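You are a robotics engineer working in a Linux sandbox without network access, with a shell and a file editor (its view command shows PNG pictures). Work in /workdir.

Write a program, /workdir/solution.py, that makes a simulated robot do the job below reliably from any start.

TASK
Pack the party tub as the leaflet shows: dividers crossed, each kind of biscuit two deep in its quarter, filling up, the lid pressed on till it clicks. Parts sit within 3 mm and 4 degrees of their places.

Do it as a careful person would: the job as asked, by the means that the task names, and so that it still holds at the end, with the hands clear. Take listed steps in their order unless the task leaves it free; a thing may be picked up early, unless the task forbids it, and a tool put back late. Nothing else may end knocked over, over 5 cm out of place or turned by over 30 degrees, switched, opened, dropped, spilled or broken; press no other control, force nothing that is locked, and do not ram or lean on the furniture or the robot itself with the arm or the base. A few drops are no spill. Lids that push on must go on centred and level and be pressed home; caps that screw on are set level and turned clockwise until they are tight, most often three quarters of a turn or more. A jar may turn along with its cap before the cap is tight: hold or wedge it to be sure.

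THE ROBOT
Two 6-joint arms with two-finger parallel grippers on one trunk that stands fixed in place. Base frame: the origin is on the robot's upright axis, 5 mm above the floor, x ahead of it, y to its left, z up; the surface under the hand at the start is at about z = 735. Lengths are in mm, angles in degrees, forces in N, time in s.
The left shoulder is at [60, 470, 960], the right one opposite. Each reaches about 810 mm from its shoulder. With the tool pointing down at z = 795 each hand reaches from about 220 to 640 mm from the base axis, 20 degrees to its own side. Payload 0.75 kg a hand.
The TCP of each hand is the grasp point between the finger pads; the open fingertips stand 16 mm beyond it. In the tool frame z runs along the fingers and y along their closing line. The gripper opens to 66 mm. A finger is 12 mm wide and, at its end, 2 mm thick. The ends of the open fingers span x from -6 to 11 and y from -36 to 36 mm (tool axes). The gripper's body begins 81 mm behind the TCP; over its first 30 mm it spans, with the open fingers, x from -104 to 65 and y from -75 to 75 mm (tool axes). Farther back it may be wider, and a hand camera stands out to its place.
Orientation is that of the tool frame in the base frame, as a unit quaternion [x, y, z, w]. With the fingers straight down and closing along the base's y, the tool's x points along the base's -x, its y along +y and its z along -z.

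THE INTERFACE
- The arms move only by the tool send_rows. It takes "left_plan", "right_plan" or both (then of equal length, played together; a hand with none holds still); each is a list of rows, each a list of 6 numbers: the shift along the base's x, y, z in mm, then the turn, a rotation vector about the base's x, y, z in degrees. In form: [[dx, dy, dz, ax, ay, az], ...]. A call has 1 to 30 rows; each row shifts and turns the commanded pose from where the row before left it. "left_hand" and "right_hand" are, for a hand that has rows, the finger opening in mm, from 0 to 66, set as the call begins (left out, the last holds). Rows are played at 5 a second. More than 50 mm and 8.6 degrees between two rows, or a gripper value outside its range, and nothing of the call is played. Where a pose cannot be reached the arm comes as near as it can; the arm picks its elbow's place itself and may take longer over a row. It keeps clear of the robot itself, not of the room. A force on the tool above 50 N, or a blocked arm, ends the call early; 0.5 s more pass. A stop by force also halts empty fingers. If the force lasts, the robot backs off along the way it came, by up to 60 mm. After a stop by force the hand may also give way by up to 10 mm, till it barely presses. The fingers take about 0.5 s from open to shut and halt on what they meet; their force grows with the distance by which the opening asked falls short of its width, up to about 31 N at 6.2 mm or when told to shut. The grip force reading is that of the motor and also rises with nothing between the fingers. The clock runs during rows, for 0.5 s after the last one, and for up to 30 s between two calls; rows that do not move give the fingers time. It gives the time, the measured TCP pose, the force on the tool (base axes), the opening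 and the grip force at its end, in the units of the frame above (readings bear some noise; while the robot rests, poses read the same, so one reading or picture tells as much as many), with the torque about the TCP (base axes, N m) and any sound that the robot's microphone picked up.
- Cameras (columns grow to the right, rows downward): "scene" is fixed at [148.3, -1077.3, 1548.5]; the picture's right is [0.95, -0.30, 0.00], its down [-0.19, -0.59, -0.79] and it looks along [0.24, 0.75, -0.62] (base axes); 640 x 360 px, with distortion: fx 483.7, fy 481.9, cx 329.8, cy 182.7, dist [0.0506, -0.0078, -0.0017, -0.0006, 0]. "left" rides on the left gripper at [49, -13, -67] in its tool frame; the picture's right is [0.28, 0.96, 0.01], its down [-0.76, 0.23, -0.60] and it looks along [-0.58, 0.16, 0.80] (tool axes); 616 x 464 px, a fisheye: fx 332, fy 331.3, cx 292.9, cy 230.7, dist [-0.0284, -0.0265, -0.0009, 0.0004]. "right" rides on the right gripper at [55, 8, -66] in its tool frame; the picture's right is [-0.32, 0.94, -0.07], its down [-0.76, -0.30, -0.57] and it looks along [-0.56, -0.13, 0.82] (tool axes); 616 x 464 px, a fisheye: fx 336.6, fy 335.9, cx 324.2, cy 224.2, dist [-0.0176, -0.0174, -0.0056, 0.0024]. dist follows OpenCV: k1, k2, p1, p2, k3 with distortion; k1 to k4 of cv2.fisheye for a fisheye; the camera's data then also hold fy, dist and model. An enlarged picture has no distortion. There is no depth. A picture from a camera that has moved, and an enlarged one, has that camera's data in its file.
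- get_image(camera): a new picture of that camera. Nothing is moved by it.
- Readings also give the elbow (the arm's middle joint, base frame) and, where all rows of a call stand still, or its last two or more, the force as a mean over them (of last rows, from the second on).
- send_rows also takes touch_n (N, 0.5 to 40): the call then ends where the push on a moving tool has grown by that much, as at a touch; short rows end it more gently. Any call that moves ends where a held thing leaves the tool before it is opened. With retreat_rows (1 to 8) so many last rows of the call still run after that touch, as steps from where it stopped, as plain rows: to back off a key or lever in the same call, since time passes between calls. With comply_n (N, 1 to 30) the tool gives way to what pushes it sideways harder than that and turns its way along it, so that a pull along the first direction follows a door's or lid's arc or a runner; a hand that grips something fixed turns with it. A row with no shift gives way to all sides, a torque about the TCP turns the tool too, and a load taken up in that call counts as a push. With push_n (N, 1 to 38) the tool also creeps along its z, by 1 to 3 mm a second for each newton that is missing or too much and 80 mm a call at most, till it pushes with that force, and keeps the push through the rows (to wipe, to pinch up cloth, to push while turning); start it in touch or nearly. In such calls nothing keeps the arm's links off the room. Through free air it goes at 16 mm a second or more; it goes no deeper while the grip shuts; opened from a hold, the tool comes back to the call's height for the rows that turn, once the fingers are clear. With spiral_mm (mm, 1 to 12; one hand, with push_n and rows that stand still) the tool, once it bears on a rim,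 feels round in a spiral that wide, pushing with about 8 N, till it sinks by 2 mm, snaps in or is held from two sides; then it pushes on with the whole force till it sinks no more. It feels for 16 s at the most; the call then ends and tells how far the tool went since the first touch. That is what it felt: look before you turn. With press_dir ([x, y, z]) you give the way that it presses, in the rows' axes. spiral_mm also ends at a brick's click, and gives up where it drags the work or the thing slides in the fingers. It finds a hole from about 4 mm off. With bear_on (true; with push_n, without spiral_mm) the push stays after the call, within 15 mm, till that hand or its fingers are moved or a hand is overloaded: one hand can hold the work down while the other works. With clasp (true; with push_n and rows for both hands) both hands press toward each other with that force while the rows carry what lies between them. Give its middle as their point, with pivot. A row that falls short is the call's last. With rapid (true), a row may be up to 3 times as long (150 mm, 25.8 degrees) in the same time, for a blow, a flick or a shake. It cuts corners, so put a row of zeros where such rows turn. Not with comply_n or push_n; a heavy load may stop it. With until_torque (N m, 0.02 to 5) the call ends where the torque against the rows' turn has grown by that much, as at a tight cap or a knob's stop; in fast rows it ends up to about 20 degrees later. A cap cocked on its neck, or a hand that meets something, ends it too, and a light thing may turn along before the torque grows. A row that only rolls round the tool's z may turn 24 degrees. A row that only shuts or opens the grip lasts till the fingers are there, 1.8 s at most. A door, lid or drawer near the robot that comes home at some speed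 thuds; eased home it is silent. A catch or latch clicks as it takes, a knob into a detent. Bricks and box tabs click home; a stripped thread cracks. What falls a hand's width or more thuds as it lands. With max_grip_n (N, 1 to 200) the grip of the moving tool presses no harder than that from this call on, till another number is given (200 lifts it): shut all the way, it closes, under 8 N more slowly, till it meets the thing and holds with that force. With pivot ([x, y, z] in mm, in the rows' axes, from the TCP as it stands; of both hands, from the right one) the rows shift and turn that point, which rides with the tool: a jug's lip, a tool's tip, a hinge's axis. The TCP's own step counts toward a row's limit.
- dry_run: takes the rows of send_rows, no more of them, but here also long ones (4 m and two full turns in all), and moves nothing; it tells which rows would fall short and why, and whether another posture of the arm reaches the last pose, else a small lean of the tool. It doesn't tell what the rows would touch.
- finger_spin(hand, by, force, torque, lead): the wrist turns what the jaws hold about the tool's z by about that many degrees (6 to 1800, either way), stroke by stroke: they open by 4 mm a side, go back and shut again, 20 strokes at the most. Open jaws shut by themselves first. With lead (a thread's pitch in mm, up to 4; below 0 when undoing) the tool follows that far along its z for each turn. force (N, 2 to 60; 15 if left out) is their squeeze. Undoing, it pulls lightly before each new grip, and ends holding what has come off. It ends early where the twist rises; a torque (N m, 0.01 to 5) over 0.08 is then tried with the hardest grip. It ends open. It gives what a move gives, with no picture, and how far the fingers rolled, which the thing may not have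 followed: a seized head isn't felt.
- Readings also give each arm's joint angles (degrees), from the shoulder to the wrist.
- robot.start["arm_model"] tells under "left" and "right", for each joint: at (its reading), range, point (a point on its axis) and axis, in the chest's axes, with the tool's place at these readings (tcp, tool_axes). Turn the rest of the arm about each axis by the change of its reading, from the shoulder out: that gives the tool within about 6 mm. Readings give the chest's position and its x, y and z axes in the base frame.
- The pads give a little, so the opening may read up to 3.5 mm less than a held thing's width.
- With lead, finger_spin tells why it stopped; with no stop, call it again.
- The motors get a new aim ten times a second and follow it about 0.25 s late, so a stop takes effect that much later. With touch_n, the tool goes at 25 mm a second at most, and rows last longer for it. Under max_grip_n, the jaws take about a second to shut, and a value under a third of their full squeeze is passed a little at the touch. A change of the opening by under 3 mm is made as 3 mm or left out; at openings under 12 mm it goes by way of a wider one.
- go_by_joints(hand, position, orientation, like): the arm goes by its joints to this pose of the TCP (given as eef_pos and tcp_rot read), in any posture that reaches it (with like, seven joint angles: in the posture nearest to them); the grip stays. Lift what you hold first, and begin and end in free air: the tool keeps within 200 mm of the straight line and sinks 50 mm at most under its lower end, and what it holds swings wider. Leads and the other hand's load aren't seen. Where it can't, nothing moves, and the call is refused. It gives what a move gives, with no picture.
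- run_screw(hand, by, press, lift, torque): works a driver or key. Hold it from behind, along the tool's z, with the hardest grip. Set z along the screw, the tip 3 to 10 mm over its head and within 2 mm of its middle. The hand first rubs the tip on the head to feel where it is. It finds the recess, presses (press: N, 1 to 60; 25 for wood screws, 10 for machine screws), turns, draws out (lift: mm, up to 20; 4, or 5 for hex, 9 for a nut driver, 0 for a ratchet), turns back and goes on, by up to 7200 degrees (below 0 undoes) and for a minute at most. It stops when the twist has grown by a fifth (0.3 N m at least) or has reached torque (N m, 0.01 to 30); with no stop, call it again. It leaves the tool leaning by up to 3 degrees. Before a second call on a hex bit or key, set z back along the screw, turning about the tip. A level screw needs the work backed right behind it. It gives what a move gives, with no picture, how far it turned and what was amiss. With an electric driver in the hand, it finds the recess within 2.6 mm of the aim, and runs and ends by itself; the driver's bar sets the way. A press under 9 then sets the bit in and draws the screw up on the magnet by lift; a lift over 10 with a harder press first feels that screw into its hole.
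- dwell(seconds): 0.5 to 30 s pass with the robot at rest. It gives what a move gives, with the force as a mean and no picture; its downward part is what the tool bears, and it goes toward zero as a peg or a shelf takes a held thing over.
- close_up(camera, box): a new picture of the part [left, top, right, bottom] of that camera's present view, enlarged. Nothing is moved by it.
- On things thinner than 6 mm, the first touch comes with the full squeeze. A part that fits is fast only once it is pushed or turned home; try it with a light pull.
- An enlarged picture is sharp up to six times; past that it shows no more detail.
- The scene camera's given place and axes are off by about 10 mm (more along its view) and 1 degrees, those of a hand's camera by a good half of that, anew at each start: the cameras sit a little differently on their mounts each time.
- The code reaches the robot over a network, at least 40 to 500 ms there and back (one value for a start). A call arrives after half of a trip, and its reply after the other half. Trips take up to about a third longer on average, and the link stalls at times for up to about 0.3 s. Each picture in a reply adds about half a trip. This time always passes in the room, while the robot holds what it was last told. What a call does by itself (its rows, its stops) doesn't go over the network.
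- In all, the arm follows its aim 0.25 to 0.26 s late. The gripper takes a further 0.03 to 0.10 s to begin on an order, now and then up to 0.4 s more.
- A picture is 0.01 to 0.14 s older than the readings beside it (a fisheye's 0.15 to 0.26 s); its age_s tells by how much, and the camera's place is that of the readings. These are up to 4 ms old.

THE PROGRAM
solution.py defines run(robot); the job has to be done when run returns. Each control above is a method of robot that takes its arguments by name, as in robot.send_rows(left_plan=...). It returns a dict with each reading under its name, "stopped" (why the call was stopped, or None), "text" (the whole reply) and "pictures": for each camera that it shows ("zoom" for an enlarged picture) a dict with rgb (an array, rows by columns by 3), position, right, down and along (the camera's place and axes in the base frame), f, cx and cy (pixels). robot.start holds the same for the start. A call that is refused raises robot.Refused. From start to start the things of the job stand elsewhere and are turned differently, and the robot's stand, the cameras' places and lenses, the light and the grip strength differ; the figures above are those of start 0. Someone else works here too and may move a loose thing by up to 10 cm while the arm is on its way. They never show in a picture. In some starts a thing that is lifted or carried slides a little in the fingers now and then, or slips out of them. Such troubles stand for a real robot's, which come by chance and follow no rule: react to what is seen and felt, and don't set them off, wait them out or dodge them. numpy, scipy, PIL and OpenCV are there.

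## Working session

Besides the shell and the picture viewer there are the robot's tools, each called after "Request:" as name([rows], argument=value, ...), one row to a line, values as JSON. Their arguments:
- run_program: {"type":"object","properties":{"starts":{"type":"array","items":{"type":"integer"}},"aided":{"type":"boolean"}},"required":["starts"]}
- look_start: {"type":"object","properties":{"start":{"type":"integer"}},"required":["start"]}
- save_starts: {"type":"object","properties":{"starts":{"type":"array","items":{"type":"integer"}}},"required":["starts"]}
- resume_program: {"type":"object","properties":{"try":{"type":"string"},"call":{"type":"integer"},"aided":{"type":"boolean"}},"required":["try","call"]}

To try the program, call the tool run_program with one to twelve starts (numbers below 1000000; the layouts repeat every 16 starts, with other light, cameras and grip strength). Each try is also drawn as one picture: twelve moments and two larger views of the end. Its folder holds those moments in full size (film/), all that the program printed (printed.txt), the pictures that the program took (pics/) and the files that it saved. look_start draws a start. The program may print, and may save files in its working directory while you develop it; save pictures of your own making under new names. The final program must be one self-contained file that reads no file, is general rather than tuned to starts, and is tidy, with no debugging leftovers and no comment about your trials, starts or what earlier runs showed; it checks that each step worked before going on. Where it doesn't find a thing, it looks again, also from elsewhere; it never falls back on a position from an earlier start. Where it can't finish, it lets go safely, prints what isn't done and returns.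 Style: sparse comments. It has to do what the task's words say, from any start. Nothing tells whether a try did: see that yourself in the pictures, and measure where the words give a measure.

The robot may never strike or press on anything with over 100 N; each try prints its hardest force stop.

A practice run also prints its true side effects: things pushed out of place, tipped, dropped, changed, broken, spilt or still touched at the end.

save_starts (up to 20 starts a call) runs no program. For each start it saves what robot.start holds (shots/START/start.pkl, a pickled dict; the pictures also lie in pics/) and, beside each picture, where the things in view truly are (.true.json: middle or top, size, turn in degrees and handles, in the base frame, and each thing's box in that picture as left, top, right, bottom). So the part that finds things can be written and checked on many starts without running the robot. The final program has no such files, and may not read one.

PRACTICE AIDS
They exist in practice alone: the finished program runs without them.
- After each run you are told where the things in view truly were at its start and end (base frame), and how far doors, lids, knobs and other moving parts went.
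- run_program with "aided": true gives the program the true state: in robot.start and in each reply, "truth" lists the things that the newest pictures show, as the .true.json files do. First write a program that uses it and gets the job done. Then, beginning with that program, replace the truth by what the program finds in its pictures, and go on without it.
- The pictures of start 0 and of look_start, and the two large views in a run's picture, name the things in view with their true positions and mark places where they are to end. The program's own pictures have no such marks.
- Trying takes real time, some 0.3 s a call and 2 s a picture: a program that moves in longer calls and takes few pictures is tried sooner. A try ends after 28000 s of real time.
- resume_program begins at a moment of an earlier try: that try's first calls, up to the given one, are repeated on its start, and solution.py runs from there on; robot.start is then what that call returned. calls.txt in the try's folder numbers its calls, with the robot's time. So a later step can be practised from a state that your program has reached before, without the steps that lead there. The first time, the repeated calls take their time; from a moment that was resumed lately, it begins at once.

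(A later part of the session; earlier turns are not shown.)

```bash
cd /workdir && sed -n 420,760p src/h_job.py
```

```text
        self.eyes.track_held(self.eyes.look(arm.side), arm)

    def draw_clear(self, name):
        """Slides a flat divider under the shut fingertips: to the tub's middle if it is inside, else along the wall."""
        arm, middle = self.right, self.place(name, DIVIDER_MIDDLE)
        heading = wrap(yaw_of(self.world.pose(name)), 180)
        ahead = rot_z(heading)[:, 0]
        shift = (self.place("tub") - middle) * [1, 1, 0] if self.eyes.in_tub(middle) else 70 * ahead
        T, = cheapest([(pitch + abs(roll), tips_at(pointing(heading, pitch, roll), middle + 10 * ahead))
                       for pitch in range(0, 31, 10) for roll in range(-20, 21, 10)],
                      lambda T: sum(arm.barrier(end) + self.squeeze(end, 0, name) for end in (T, shifted(T, shift))), f"the {name}")
        self.travel(arm, shifted(T, 10 * UP), within=1.5, opening=0)
        arm.go(shifted(T, -3 * UP), shifted(T, shift - 3 * UP), step=3, in_touch=True)

    def take_flat(self, name):
        """Takes a divider that lies flat by its long edges, the fingertips bearing on what it lies on."""
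        world, arm, width = self.world, self.right, DIVIDER_HEIGHT * self.world.scale
        face = frame(rot([-90 * np.sign(world.pose(name)[2, 1]), 0, 0]), DIVIDER_MIDDLE * world.scale)

        def grasp(turn, pitch, roll, along, height):
            tips = rot_z(turn) @ [along, 0, height - width / 2 * np.tan(np.radians(abs(roll)))]
            return world.pose(name) @ face @ tips_at(pointing(turn, pitch, roll), tips)

        def surcharge(*plan):
            return self.effort(arm, grasp(*plan, 0)) + max(self.squeeze(grasp(*plan, z), width + 7, name) for z in (2, 15, 28))

        options = [(pitch + 2 * abs(roll) + 12 * rank, turn, pitch, roll, along)
                   for turn, pitch, roll in itertools.product((0, 180), range(0, 31, 5), range(-24, 25, 6))
                   for rank, along in enumerate(np.roll([-16, 16, -40, -60], -self.fumbles))]
        try:
            plan = cheapest(options, surcharge, f"the {name}")
        except Failed:
            self.draw_clear(name)
            raise
        self.travel(arm, grasp(*plan, 35), within=2, opening=width + 7)
        if not self.eyes.track(self.eyes.look(arm.side), name):
            raise Failed(f"the {name} has moved")
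        arm.go(grasp(*plan, 7), within=1.3, upright=1, step=6)
        arm.go(grasp(*plan, -4), step=2, in_touch=True)
        arm.grip(0, EDGE_GRIP)
        self.note_hold(arm, name, (width - 6, width + 3), spread(1.5, 1.5, 1, 1), DIVIDER_MIDDLE, UP)

    def take_divider(self, name):
        searches = [self.find_divider, self.find_fallen_divider]
        if not any(search(name) for search in (reversed(searches) if name in self.ways_up else searches)):
            raise Failed(f"the {name} was not found")
        (self.take_upright if tilt_of(self.world.pose(name)) < 45 else self.take_flat)(name)
        self.eyes.things[name] = divider(SLOTS[name], "any")
        self.lift(self.right, self.world.pose(name)[:3, 0])

    def hand_over(self, giver, holds):
        """Has the other hand take a divider by its faces, in the best of these (cost, hold)."""
        world, taker, name, options = self.world, self.other(giver), giver.held, []
        for cost, hold in holds:
            grips = {giver: world.pose(giver.side, name), taker: hold}
            lean = angle_between(grips[giver][:3, 2], hold[:3, 2]) / 2
            T = tips_at(pointing(90, lean), self.on_table(420, 0, 270)) @ inverse(grips[self.right])
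            options.append((cost, T @ grips[giver], T @ hold, hold))
        offer, _, hold = cheapest(
            options, lambda A, B, _: self.effort(giver, A, backed(A, 70)) + self.effort(taker, B, backed(B, 70)), "the other hand")
        giver.go(shifted(giver.pose, (offer[2, 3] - giver.pose[2, 3]) * UP), offer, within=2.5, step=20)
        taker.go(backed(world.pose(name) @ hold, 70), opening=36)
        taker.go(backed(world.pose(name) @ hold, 25), within=2)
        taker.go(world.pose(name) @ hold, within=2, step=6)
        taker.grip(0, FULL_GRIP)
        taken = taker.opening < DIVIDER_SPANS[1] and taker.feels(DIVIDER_SPANS[0])
        if taken:
            self.note_hold(taker, name, DIVIDER_SPANS, [3, 0.12, 3, 0.25, 2, 0.3], face=[0, 1, 0])
        free = giver if taken else taker
        free.held = None
        free.grip(56)
        free.go(backed(free.pose, 70), step=10)
        if not taken:
            raise Failed(f"the {taker.side} hand missed the {name}")

    def turn_upright(self, name):
        """Changes a hold on a divider's edges for one on its faces, by way of the left hand."""
        world = self.world
        if self.right.held and self.right.span > DIVIDER_SPANS[1]:
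            end = frame(rot_z(180 * (world.pose("right", name)[0, 0] > 0)), DIVIDER_MIDDLE * world.scale)
            self.hand_over(self.right, [(0, end @ tips_at(pointing(180, 90) @ R, [DIVIDER_HALF * world.scale - 16, 0, 0]))
                                        for R in SIDES[::2]])
        if self.left.held:
            self.hand_over(self.left, self.seating_holds(name, [180 * (world.pose("left", name)[0, 3] < 0)], 0))
            self.park(self.left)
            self.right.go(frame(pointing(90), self.right.pose[:3, 3]))

    def fit_divider(self, name):
        world, arm = self.world, self.right
        if not self.holder():
            self.take_divider(name)
        self.turn_upright(name)
        _, flip = self.way_round(name, world.pose(arm.side, name))

        def seat(height, turn=0):
            return self.divider_seat(name, flip + turn, height * world.scale) @ world.pose(arm.side, name)

        self.hover(arm, lambda: seat(60), lever=76)
        # turned aside, its ends pass the rim with room to spare
        sight = unit(self.left.tips - arm.tips)
        aside = min((-15, 15), key=lambda turn: arm.barrier(seat(40, turn)) - abs(seat(40, turn)[:3, 1] @ sight))
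        arm.go(seat(52, aside), within=2, lever=76, step=6)
        arm.go(seat(40, aside), within=1.7, lever=50, upright=1, step=3)
        self.watch(arm)
        arm.go(seat(40, aside), seat(40), within=1.6, lever=76, upright=0.7, step=2)
        self.watch(arm)
        arm.go(seat(38), within=1.0, lever=76, upright=0.3, step=3)
        for height in (24, 10, 0.5):
            arm.go(seat(height), step=3)
            if arm.pose[2, 3] - seat(height)[2, 3] > 4.5:
                raise Failed(f"the {name} stuck on its way down")
        world.fade("tub", 1.0, spread(2, 0, 0, 1))
        ends = [[end * DIVIDER_HALF, 0, 0] for end in (-1, 1)]
        if self.watch(arm) and abs(apply(inverse(self.divider_seat(name, 0)), self.place(name, ends))[:, 1]).max() > 3.5:
            raise Failed(f"the {name} has missed its ribs")
        world.link(name, "tub", inverse(world.pose("tub")) @ self.divider_seat(name, flip), spread(0.7, 0.4, 0.7, 0.4))
        self.eyes.things[name] = divider(SLOTS[name], "warm")
        self.fitted.append(name)
        self.let_go(arm, 12)

    def cross_dividers(self):
        for name in list(SLOTS)[len(self.fitted):]:
            self.fit_divider(name)
            if not any(name in self.look_into_tub(self.right, towards) for towards in ((-25, -25), (30, 30), (-30, 30))):
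                self.fumble(self.fitted.pop(), f"the {name} is not to be seen in its place")

    # ------------------------------------------------------------ biscuits

    def biscuit_seat(self, quarter):
        """Where the next biscuit of a quarter goes."""
        return self.place("tub", [*QUARTERS[quarter], TUB_FLOOR + len(self.stacks[quarter]) * BISCUIT_HEIGHT])

    def stack(self, name, quarter):
        """Enters a biscuit as seated, subject to a check."""
        seat = apply(inverse(self.world.pose("tub")), self.biscuit_seat(quarter))
        self.world.link(name, "tub", frame(p=seat), spread(0, 0.5, 1, 1))
        self.eyes.things[name] = biscuit(kind_of(name))
        self.eyes.loose.discard(name)
        self.stacks[quarter].append(name)
        self.unchecked.add(quarter)

    def quarter_plan(self, arm, quarter, normal=None):
        """(pitch, turn) to hold a biscuit level in its quarter, the fingers square to the dividers, or None."""
        seat, yaw = self.biscuit_seat(quarter), yaw_of(self.world.pose("tub"))
        plans = []
        for turn, pitch in itertools.product((-180, -90, 0, 90), range(-6, 25, 3)):
            R = pointing(yaw + turn, pitch)
            tilt = 0 if normal is None else angle_between(R[2], normal)
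            if tilt < 12 - 4 * len(self.stacks[quarter]) and all(arm.reaches(tips_at(R, seat + height * UP)) for height in (8, 66)):
                plans.append((abs(pitch) + tilt ** 2 / 10 + abs(wrap(yaw + turn - arm.bearing(seat))) / 45, pitch, turn))
        return min(plans)[1:] if plans else None

    def packers(self, quarter):
        """The arms that can fill a quarter, the better one first, with the pitch that each needs."""
        plans = [(arm, self.quarter_plan(arm, quarter)) for arm in (self.right, self.left)]
        pitches = sorted(((arm, plan[0]) for arm, plan in plans if plan), key=lambda pair: pair[1])
        if not pitches:
            raise Failed("the tub is out of reach")
        return pitches

    def least_pitch(self, arm, point):
        bearing = arm.bearing(point)
        turns = (0, 90, -90, 120, -120) if point[0] < 280 else (0,)
        return next((pitch for pitch in range(0, 37, 3) for turn in turns
                     if arm.reaches(tips_at(pointing(bearing + turn, pitch), point))), np.inf)

    def lies_plainly(self, name):
        """Whether a single picture from above is sure to show a biscuit."""
        return tilt_of(self.world.pose(name)) < 15 and not self.eyes.in_tub(self.place(name)) and self.fumbles < 3

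    def view_biscuit(self, arm, name):
        """A picture that confirms a biscuit's place, or None if it does not lie plainly."""
        if not self.lies_plainly(name):
            return None
        self.aim(arm, self.place(name, BISCUIT_MIDDLE), 180)
        eyes, view = self.eyes, self.eyes.look(arm.side)
        if name not in eyes.notice_biscuits(view) and not (name in eyes.loose and eyes.track(view, name)):
            self.fumble(name, f"the {name} has moved")
        return view

    def biscuit_hold(self, takers, name, view=None):
        """How best to take a biscuit as it lies, by its rim or its faces: the arm, the tool's turn, the tips' offset
        from the biscuit's middle, and the opening. Each taker is an arm and the pitch at which to hold it level."""
        radius = BISCUIT_RADIUS * self.world.scale
        middle, normal = self.place(name, BISCUIT_MIDDLE), self.world.pose(name)[:3, 2]
        grips = [(0, 0, 11)] + [(back, 1.5, 5) for back in ((0, 4, -4) if view else (0, 4, -4, 8, -8, 11, -11))]
        headings, options = yaw_of(self.world.pose("tub")) + np.arange(0, 360, 15), []
        crowds = self.eyes.crowding(view, middle, headings) if view else 0 * headings
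        for (rank, (arm, pitch)), (heading, crowd), lean, roll in itertools.product(
                enumerate(takers), zip(headings, crowds), range(-42, 43, 3), [0] if view else (0, 4, -4, 9, -9, 18, -18, 30, -30)):
            R = pointing(heading, lean, roll)
            _, across, along = normal @ R
            cost = (35 * rank + 40 * crowd + abs(wrap(heading - arm.bearing(middle))) / 45 + (lean ** 2 + roll ** 2) / 60
                    + angle_between(normal @ R, pointing(0, pitch)[2]) * (3 if normal[2] < -0.5 else 1))
            if abs(across) < 0.2:
                depth = 4 * (1 - along ** 2) * (abs(normal[2]) < 0.9)
                options += [(cost + 40 * abs(across) + abs(back) + 2 * high + 11 - wider,
                             arm, R, back * R[:, 0] + (depth - high - 0.8) * R[:, 2], 2 * radius + wider)
                            for back, high, wider in grips]
            elif abs(across) > 0.94:
                edge = (5 - radius) * unit(R[:, 2] - along * normal)
                options.append((cost + 300 * (1 - abs(across)), arm, R, edge + 5 * R[:, 2], 22))

        def surcharge(arm, R, offset, opening):
            T = tips_at(R, middle + offset)
            return (arm.barrier(T, backed(T, 24))
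                    or max(self.squeeze(T, opening, name), self.squeeze(T, min(opening - 7, 2 * radius), name)))

        return cheapest(options, surcharge, f"the {name}")

    def take_biscuit(self, name, arm, R, offset, opening):
        eyes, k = self.eyes, self.world.scale
        plain, by_rim = self.lies_plainly(name), opening > 30

        def grasp(distance):
            return tips_at(R, self.place(name, BISCUIT_MIDDLE) + offset - distance * R[:, 2])

        self.travel(arm, grasp(24 if plain else 45), within=2, opening=opening if by_rim else 50, max_grip_n=FULL_GRIP)
        view = eyes.look(arm.side)
        if eyes.in_tub(self.place(name)):
            eyes.track_tub(view, self.fitted)
        if not eyes.track(view, name) and plain:
            self.fumble(name, f"the {name} has moved")
        arm.go(grasp(11 if plain else 26), within=1.3, step=6, opening=opening)
        arm.go(grasp(0), within=1.4, upright=0.8, step=4)
        width = k * (2 * BISCUIT_RADIUS if by_rim else BISCUIT_HEIGHT)
        if by_rim:
            arm.pinch(width)
            self.note_hold(arm, name, (width - 8, width + 1.5), spread(1.5, 1, 2, 1), BISCUIT_MIDDLE)
        else:
            arm.grip(0, SOFT_GRIP)
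            self.note_hold(arm, name, (5, 19), spread(2, 2, 2, 2), BISCUIT_MIDDLE, UP)
        across = self.world.pose(name, arm.side)[1, :3]
        eyes.things[name] = biscuit(kind_of(name), squash=max(1 - (arm.span + PAD_GIVE) / width, 0) * np.outer(across, across))
        eyes.loose.remove(name)
        self.rise(arm)

    def set_down(self, giver):
        """Sets the held biscuit down, as nearly filling up as can be, where its packer gets a good hold of it."""
        world, eyes, name = self.world, self.eyes, giver.held
        taker = self.packers(self.order.index(kind_of(name)))[0][0]
        others = np.array([self.place(other) for other in eyes.loose] + [self.place("lid")])
        spots = []
        for cost, spot in self.spots:
            spot = self.on_table(*spot)
            gap = min(norm((others - spot)[:, :2]).min() - 2 * BISCUIT_RADIUS * world.scale,
                      abs(apply(inverse(world.pose("tub")), spot)[:2]).max() - (TUB_HALF + 30) * world.scale)
            if gap > 4:
                stretch = [max(norm((spot - SHOULDERS[arm.side])[:2]) - 560, 0) for arm in (giver, taker)]
                spots.append((cost + max(16 - gap, 0) + stretch[0] / 4 + stretch[1] / 2 + max(280 - spot[0], 0) / 3
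                              + norm(spot - SHOULDERS[taker.side]) / 30, spot))
        spots.sort(key=lambda pair: pair[0])

        def rest(spot, heading, lean, roll, height):
            R, held = pointing(heading, lean, roll), world.pose(name, giver.side)
            depth = BISCUIT_HEIGHT / 2 * abs(R[2] @ held[:3, 2]) + BISCUIT_RADIUS * norm(R[:2] @ held[:3, 2])
            return frame(R, spot + (depth * world.scale + height) * UP - R @ apply(held, BISCUIT_MIDDLE * world.scale))

        def surcharge(*plan):
            return giver.barrier(rest(*plan, 0), rest(*plan, 40)) or self.squeeze(rest(*plan, 1), giver.opening + 10, name)

        leans = []
        for lean, roll in itertools.product(range(-48, 52, 3), (0, -20, 20, -36, 36)):
            tilt = angle_between(pointing(0, lean, roll)[2], world.pose(name, giver.side)[:3, 2])
            # up to about 100 degrees it stands on its rim, beyond that it falls on its face
            leans.append((min(tilt ** 2 / 12, 1.5 * tilt) + lean ** 2 / 100 + abs(roll) / 2 if tilt < 99 else 500 - tilt, lean, roll))
        plan = cheapest([(cost + more + abs(turn) / 45, spot, giver.bearing(spot) + turn, lean, roll)
                         for cost, spot in spots[:8] + spots[8::len(spots) // 24 + 1]
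                         for more, lean, roll in sorted(leans)[:16] for turn in range(-150, 181, 30)],
                        surcharge, "a clear spot on the table")
        self.travel(giver, rest(*plan, 25), within=2.5)
        eyes.track_held(eyes.look(giver.side), giver)
        giver.go(rest(*plan, 8), within=2, upright=1, step=8)
        giver.go(rest(*plan, 1.5), step=3)
        tilt, giver.held = tilt_of(world.pose(name)), None
        world.link(name, "table", frame(p=plan[0] - self.on_table(0, 0)), spread(4, 2, 1, 1))
        eyes.things[name] = biscuit(kind_of(name))
        eyes.loose.add(name)
        if tilt > 25 or self.fumbles:
            self.note_loss(name)
        giver.grip(giver.opening + 10)
        giver.go(backed(giver.pose, 24), step=8)
        self.rise(giver)

    def fetch_biscuit(self, quarter):
        """Takes a biscuit for a quarter, if possible with an arm that can also seat it."""
        eyes, kind, packers = self.eyes, self.order[quarter], self.packers(quarter)
        packer, least = packers[0]
        name = min(eyes.of_kind(kind), key=lambda name: (tilt_of(self.world.pose(name)) < 15,
                                                         norm(self.place(name) - SHOULDERS[packer.side])))
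        needs = {arm: self.least_pitch(arm, self.place(name)) for arm in self.arms.values()}
        direct = [(arm, pitch) for arm, pitch in packers if max(needs[arm] - 6, pitch) <= least + 3]
        helpers = [(arm, 3) for arm in needs if arm is packer or needs[packer] > 24]
        arm, pitch = min(direct or helpers, key=lambda pair: needs[pair[0]] + pair[1])
        taker, *hold = self.biscuit_hold([(arm, pitch), (self.other(arm), 3)], name, self.view_biscuit(arm, name))
        if taker is not arm:
            self.view_biscuit(taker, name)
        self.take_biscuit(name, taker, *hold)

    def deliver_biscuit(self, arm):
        """Seats the held biscuit in its quarter, or sets it down if this hold or this arm won't do."""
        world, name = self.world, arm.held
        quarter = self.order.index(kind_of(name))
        layer = len(self.stacks[quarter])
        plan = self.quarter_plan(arm, quarter, world.pose(name, arm.side)[:3, 2])
        if not plan or plan[0] > self.packers(quarter)[0][1] + 9 or layer > min(map(len, self.stacks)):
            return self.set_down(arm)
        opening = 2 * BISCUIT_RADIUS * world.scale + 3.3 + 2 * layer

        def seat(height, roll=0):
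            R = pointing(yaw_of(world.pose("tub")) + plan[1], plan[0], roll)
            middle = BISCUIT_MIDDLE * world.scale
            return frame(R, self.biscuit_seat(quarter) + height * UP + middle - R @ apply(world.pose(name, arm.side), middle))

        def surcharge(height, roll):
            return arm.barrier(seat(height, roll)) + 20 * (self.room(seat(height, roll), opening) < 0.5)

        self.hover(arm, lambda: seat(58 - 12 * layer))
        # touching down would drag what lies below; the fingers get deeper if they lean away from the wall
        least = 3.5 + 0.25 * tilt_of(seat(0) @ world.pose(name, arm.side))
        low, roll = cheapest([(height + abs(roll) / 3, height, roll) for roll in range(-5, 6)
                              for height in np.arange(least + abs(roll) / 6, 11, 0.5)], surcharge, "the tub's floor")
        arm.go(seat(low + 13, roll), seat(low + 7, roll), within=1.5, step=10)
        self.watch(arm)
        arm.go(seat(low, roll), within=0.9, lever=20, upright=0.35, step=3)
        self.stack(name, quarter)
        self.let_go(arm, opening)

    def check_quarter(self, quarter):
        """Measures the top biscuit of a quarter, and strikes it off the stack if it is out of place."""
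        stack, arms = self.stacks[quarter], [arm for arm, _ in self.packers(quarter)]
        if stack:
            name, arm = stack[-1], self.last_used if self.last_used in arms else arms[0]
            self.world.fade(name, 1.0, spread(3.5, 0, 0, 0))
            if name not in self.look_into_tub(arm, QUARTERS[quarter] * 0.7):
                return self.note_loss(name)
            if norm((self.place(name) - self.biscuit_seat(quarter))[:2]) > LAYER_TOLERANCES[len(stack) - 1]:
                return self.eyes.loose.add(stack.pop())
        self.unchecked.remove(quarter)

    # ------------------------------------------------------------ stray biscuits
```

```bash
cd /workdir && sed -n 760,1041p src/h_job.py
```

```text
    # ------------------------------------------------------------ stray biscuits

    def known(self, kind):
        held = [arm.held for arm in self.arms.values() if arm.held and kind_of(arm.held) == kind]
        return self.eyes.of_kind(kind) + self.stacks[self.order.index(kind)] + held

    def missing(self):
        return [kind for kind in KINDS if len(self.known(kind)) < 2]

    def find_stray(self, kind):
        """Finds a lost biscuit, however it lies: near where it was lost, or else anywhere on the table."""
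        eyes, where, tried = self.eyes, self.last_seen, []
        seats = sorted((self.place("tub", [*quarter, 15]) for quarter in QUARTERS), key=lambda seat: norm(seat - where))
        hideouts = [where] * (not eyes.in_tub(where)) + seats * eyes.in_tub(where, 60)
        arm = self.nearest_arm(where)
        self.aim(arm, where, 260, pitch=-15)
        for view, _ in itertools.chain([(eyes.look(arm.side), None)], self.tour()):
            eyes.track(view, "tub")
            if self.fumbles < 2:
                eyes.notice_biscuits(view)
            centre, radius = (self.world.pose(view.camera)[:3, 3], 200) if tried else (where, 130)
            blobs = [point for point in eyes.blobs(view, kind, self.known(kind), centre, radius)
                     if all(norm(point - decoy) > 22 for colour, decoy in self.decoys if colour == kind)]
            for point in blobs[:2] + hideouts:
                if kind in self.missing() and all(norm(point - other) > 25 for other in tried):
                    tried.append(point)
                    self.inspect(kind, point)
            if kind not in self.missing():
                return
        raise Failed(f"a {kind} biscuit was not found")

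    def inspect(self, kind, point):
        """Looks at a point from three sides, and enters the biscuits of this kind that lie there."""
        world, eyes, arm, shots = self.world, self.eyes, self.nearest_arm(point), []
        if self.least_pitch(arm, point + [30, 0, 0]) > 36:
            return
        slants = ring(0.5, -1, 3)
        if eyes.in_tub(point, 10):
            # through the clear walls, as the dividers would be in the way
            slants = np.array([[0, 0, -1], [-0.55, 0, -1], [0, -0.55, -1]]) * np.sign(apply(inverse(world.pose("tub")), point))
            world.fade("tub", 1.0, spread(2, 0, 0, 1))
        for slant in slants:
            self.peek(arm, point, world.pose("tub")[:3, :3] @ unit(slant))
            view = eyes.look(arm.side)
            if eyes.in_tub(point, 60):
                eyes.track_tub(view, self.fitted)
            shots.append((view, world.pose("tub", view.camera)))
        poses = [world.pose("tub") @ T for T in eyes.fit_strays(shots, kind, point)]
        core = ring(16, BISCUIT_HEIGHT / 2, 12) * world.scale
        for name in self.known(kind):
            if any(eyes.biscuit_gap(name, apply(T, core)) < (25 if len(poses) > 1 else -2) for T in poses):
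                self.note_loss(name)
        for T in poses[:2 - len(self.known(kind))]:
            name, parent = eyes.new_name(kind), "tub" if eyes.in_tub(T[:3, 3]) else "table"
            world.link(name, parent, inverse(world.pose(parent)) @ T, spread(1.0 if parent == "tub" else 6, 1.0, 2, 2))
            eyes.things[name] = biscuit(kind, "any" if parent == "tub" else "colour")
            eyes.loose.add(name)

    def drag(self, name, shift):
        """Slides a biscuit along under the shut fingertips, which bear on it lightly."""
        eyes, normal, fingers = self.eyes, self.world.pose(name)[:3, 2], finger_points(0)
        uphill = BISCUIT_RADIUS * self.world.scale * unit(UP - normal[2] * normal) * (abs(normal[2]) < 0.6)
        origin, top = self.place(name), self.place(name, BISCUIT_MIDDLE) + uphill

        def touch(heading, lean, ahead):
            poses = (tips_at(pointing(heading, lean), top + ahead * unit(shift) + z * UP) for z in np.arange(18, -12, -0.25))
            return next((T for T in poses if eyes.biscuit_gap(name, apply(T, fingers)) < 0), None)

        def surcharge(arm, heading, lean, ahead):
            rough = tips_at(pointing(heading, lean), top)
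            T = None if arm.barrier(shifted(rough, 45 * UP), shifted(rough, shift)) else touch(heading, lean, ahead)
            return np.inf if T is None else self.squeeze(T, 0, name) + self.squeeze(shifted(T, shift), 0, name)

        arm, *plan = cheapest([(abs(lean) + abs(turn) / 30 + ahead + 5 * (arm is not self.last_used),
                                arm, arm.bearing(top) + turn, lean, ahead) for arm in self.arms.values()
                               for lean in range(-20, 26, 5) for turn in range(-90, 91, 30) for ahead in (0, 4, 8)],
                              surcharge, f"the top of the {name}")
        T = touch(*plan)
        self.travel(arm, shifted(T, 45 * UP), opening=0)
        eyes.track_tub(eyes.look(arm.side), self.contents() + [name])
        T = shifted(T, self.place(name) - origin)
        arm.go(shifted(T, 7 * UP), within=1.2, upright=1, step=8)
        arm.go(shifted(T, -2.5 * UP), step=1.5, in_touch=True)
        T = shifted(T, np.r_[(arm.tips - apply(T, FINGERTIP))[:2], -2.5])
        # the play in the joints makes the tips fall short, so the camera tells how far is left
        goal = self.world.pose(name, "tub")[:3, 3] + shift @ self.world.pose("tub")[:3, :3]
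        for _ in range(4):
            T = shifted(T, shift * [1, 1, 0] - 0.25 * UP)
            arm.go(T, step=2, in_touch=True)
            self.world.fade(arm.side, 1.0, spread(2, 1, 0.6, 0.2))
            self.world.fade(name, 1.0, spread(norm(shift), 0, 0, 0))
            view = eyes.look(arm.side)
            seen = eyes.track_tub(view, self.fitted) and eyes.track(view, name)
            shift = apply(self.world.pose("tub"), goal) - self.place(name)
            if not seen or norm(shift[:2]) < 0.9 or self.room(shifted(T, shift), 0, name) < 0:
                break
        self.rise(arm)

    def sort_out(self, name):
        """Takes one step with a biscuit that lies wrongly in the tub: slides it home, takes it out or frees it."""
        world, middle = self.world, self.place(name, BISCUIT_MIDDLE)
        quarter = min(range(4), key=lambda quarter: norm((self.biscuit_seat(quarter) - middle)[:2]))
        shift = (self.biscuit_seat(quarter) - middle) * [1, 1, 0]
        self.unchecked.add(quarter)
        if (self.order[quarter] == kind_of(name) and not self.stacks[quarter] and tilt_of(world.pose(name)) < 8
                and self.place(name)[2] < self.biscuit_seat(quarter)[2] + 5):
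            if norm(shift) > LAYER_TOLERANCES[0]:
                self.drag(name, shift)
            return self.stack(name, quarter)
        try:
            hold = self.biscuit_hold(self.packers(quarter), name)
        except Failed:
            self.drag(name, shift if abs(world.pose(name)[2, 2]) > 0.98 else 9 * unit(shift))
            return self.note_loss(name)
        self.take_biscuit(name, *hold)

    def strays(self):
        """The biscuits that lie wrongly in the tub, from the top down."""
        return sorted((name for name in self.eyes.loose if self.eyes.in_tub(self.place(name, BISCUIT_MIDDLE))),
                      key=lambda name: -self.place(name, BISCUIT_MIDDLE)[2])

    def pack_biscuits(self):
        for _ in self.packing_steps:
            arm, quarter = self.holder(), min(range(4), key=lambda quarter: len(self.stacks[quarter]))
            if arm and self.strays():
                self.set_down(arm)
            elif self.missing() and not arm:
                self.find_stray(self.missing()[0])
            elif self.strays():
                self.sort_out(self.strays()[0])
            elif self.unchecked:
                self.check_quarter(min(self.unchecked))
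            elif arm:
                self.deliver_biscuit(arm)
            elif len(self.stacks[quarter]) < 2:
                self.fetch_biscuit(quarter)
            else:
                return
        raise Failed("the biscuits do not stay in their places")

    # ------------------------------------------------------------ the lid

    def lid_seat(self, turn, height=0.0):
        return self.world.pose("tub") @ frame(rot_z(turn), (LID_SEAT * self.world.scale + height) * UP)

    def take_lid(self):
        world, arm = self.world, self.right
        self.locate(arm, "lid")
        options = []
        for heading, pitch, turn in itertools.product(range(0, 360, 15), range(0, 31, 5), range(0, 360, 90)):
            hold = tips_at(pointing(heading, pitch), (16 * world.scale + pitch / 10) * UP)
            options.append((pitch + abs(wrap(heading, 90)) / 10, hold, turn))
        hold, self.flip = cheapest(
            options, lambda T, turn: self.effort(arm, world.pose("lid") @ T, self.lid_seat(turn) @ T), "the lid")

        def grasp(height):
            return world.pose("lid") @ shifted(hold, height * UP)

        self.travel(arm, grasp(40), within=2, opening=46)
        if not self.eyes.track(self.eyes.look(arm.side), "lid"):
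            raise Failed("the lid has moved")
        arm.go(grasp(22), within=2)
        arm.go(grasp(0), within=1.3, step=6)
        arm.grip(0, FULL_GRIP)
        self.note_hold(arm, "lid", (17, 33), [1, 0.5, 1.3, 0.5, 0.6, 1])
        for stack in self.stacks:
            self.eyes.things[stack[-1]] = biscuit(kind_of(stack[-1]), "any")
        self.lift(arm, np.array([1.0, 0, 0]))

    def set_lid(self):
        world, arm = self.world, self.right

        def seat(height):
            return shifted(self.lid_seat(self.flip, height), -LID_DRIFT) @ inverse(world.pose("lid", arm.side))

        self.hover(arm, lambda: seat(60), lever=80)
        self.hover(arm, lambda: seat(20), lever=80)
        arm.clicked = False
        arm.go(seat(11), within=1.1, lever=80, upright=0.3, step=3)
        arm.go(seat(2.5), step=2)
        world.link("lid", "tub", inverse(world.pose("tub")) @ self.lid_seat(self.flip, 2), spread(3, 3, 2, 2))
        self.eyes.things["lid"] = FALLEN_LID
        self.let_go(arm, arm.opening + 18)

    def lid_is_square(self):
        """Measures the lid against the parts seen through it. Tells whether it lies centred and level."""
        arm, eyes = self.right, self.eyes
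        self.aim(arm, self.place("lid", 20 * UP), 165, pitch=-10)
        self.world.fade("tub", 1.0, spread(3, 0, 0, 1))
        self.world.fade("lid", 1.0, spread(2, 2, 1, 1))
        view = eyes.look(arm.side)
        seen = eyes.track(view, "lid", start=self.world.pose("lid"))
        view.hidden += eyes.patch(view, "lid")
        seen = seen and eyes.track_tub(view, self.contents(), False)
        error = difference(self.world.pose("lid"), self.lid_seat(self.flip))
        return seen and norm(error[:3]) < 3.6 and abs(error[3:]).max() < 1.5

    def press_lid(self):
        arm = self.right
        knob = self.place("lid", (0, 0, KNOB_TOP))
        R = pointing(arm.bearing(knob), self.least_pitch(arm, knob))
        self.travel(arm, tips_at(R, knob + 25 * UP), opening=0)
        arm.go(tips_at(R, knob + 10 * UP), within=1.5)
        arm.go(tips_at(R, knob), step=2)
        for force in (8, 14, 20, 25, 30, 34, 38, 41):
            arm.press(force)
            if arm.clicked:
                break
        arm.press(0)
        arm.go(shifted(arm.pose, 10 * UP), shifted(arm.pose, 80 * UP), step=10)

    def fetch_lid(self):
        """Takes the lid. If it may have jolted the tub, it is first laid aside and the contents are gone over."""
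        if self.unchecked and not self.holder() and norm(self.place("lid") - self.ways_up["lid"][0][0][:3, 3]) > 30:
            self.take_lid()
        if self.unchecked and self.right.held == "lid":
            self.put_down(self.right)
        if self.right.held != "lid":
            self.pack_biscuits()
            self.take_lid()

    def close_tub(self):
        if not (self.right.clicked and self.world.links["lid"][0] == "tub"):
            self.fetch_lid()
            self.set_lid()
        for _ in range(2):
            if not self.lid_is_square() and not self.right.clicked:
                self.unchecked = set(range(4))
                raise Failed("the lid lies askew on the tub")
            self.press_lid()
            if self.right.clicked:
                return
        raise Failed("the lid did not click")

    # ------------------------------------------------------------ the whole

    def recover(self):
        """Gets the hands clear after a step has failed, and notes what can no longer be trusted."""
        arm = self.holder()
        if arm and not arm.feels(arm.span / 2):
            if self.eyes.in_tub(arm.tips, 110 if arm.held == "lid" else 60):
                self.unchecked = set(range(4))
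            self.note_loss(arm.held)
            arm.held = None
        elif arm:
            self.fumbles += 1
            if self.fumbles > (3 if arm.held in SLOTS else 1):
                self.put_down(arm)
        elif "tub" in self.eyes.things and self.strays() and not self.missing():
            self.note_loss(self.strays()[0])
        for arm in self.arms.values():
            self.rise(arm)

    def withdraw(self):
        if self.holder():
            self.put_down(self.holder())
        for arm in self.arms.values():
            self.park(arm)


def run(robot):
    job = Job(robot)

    def attempt(label, step, tries):
        for count in range(tries):
            try:
                if count:
                    job.recover()
                step()
                return True
            except (Failed, robot.Refused) as problem:
                print(f"{label}: {problem}")
        return False

    steps = [("look the table over", job.survey, 2), ("find clear spots", job.find_clear_spots, 2),
             ("read the leaflet", job.read_leaflet, 2), ("cross the dividers", job.cross_dividers, 8),
             ("pack the biscuits", job.pack_biscuits, 12), ("press the lid on", job.close_tub, 8)]
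    while steps and attempt(*steps[0]):
        del steps[0]
    attempt("clear the hands", job.withdraw, 3)
    if steps:
        print("Not done:", "; ".join(label for label, _, _ in steps))
```

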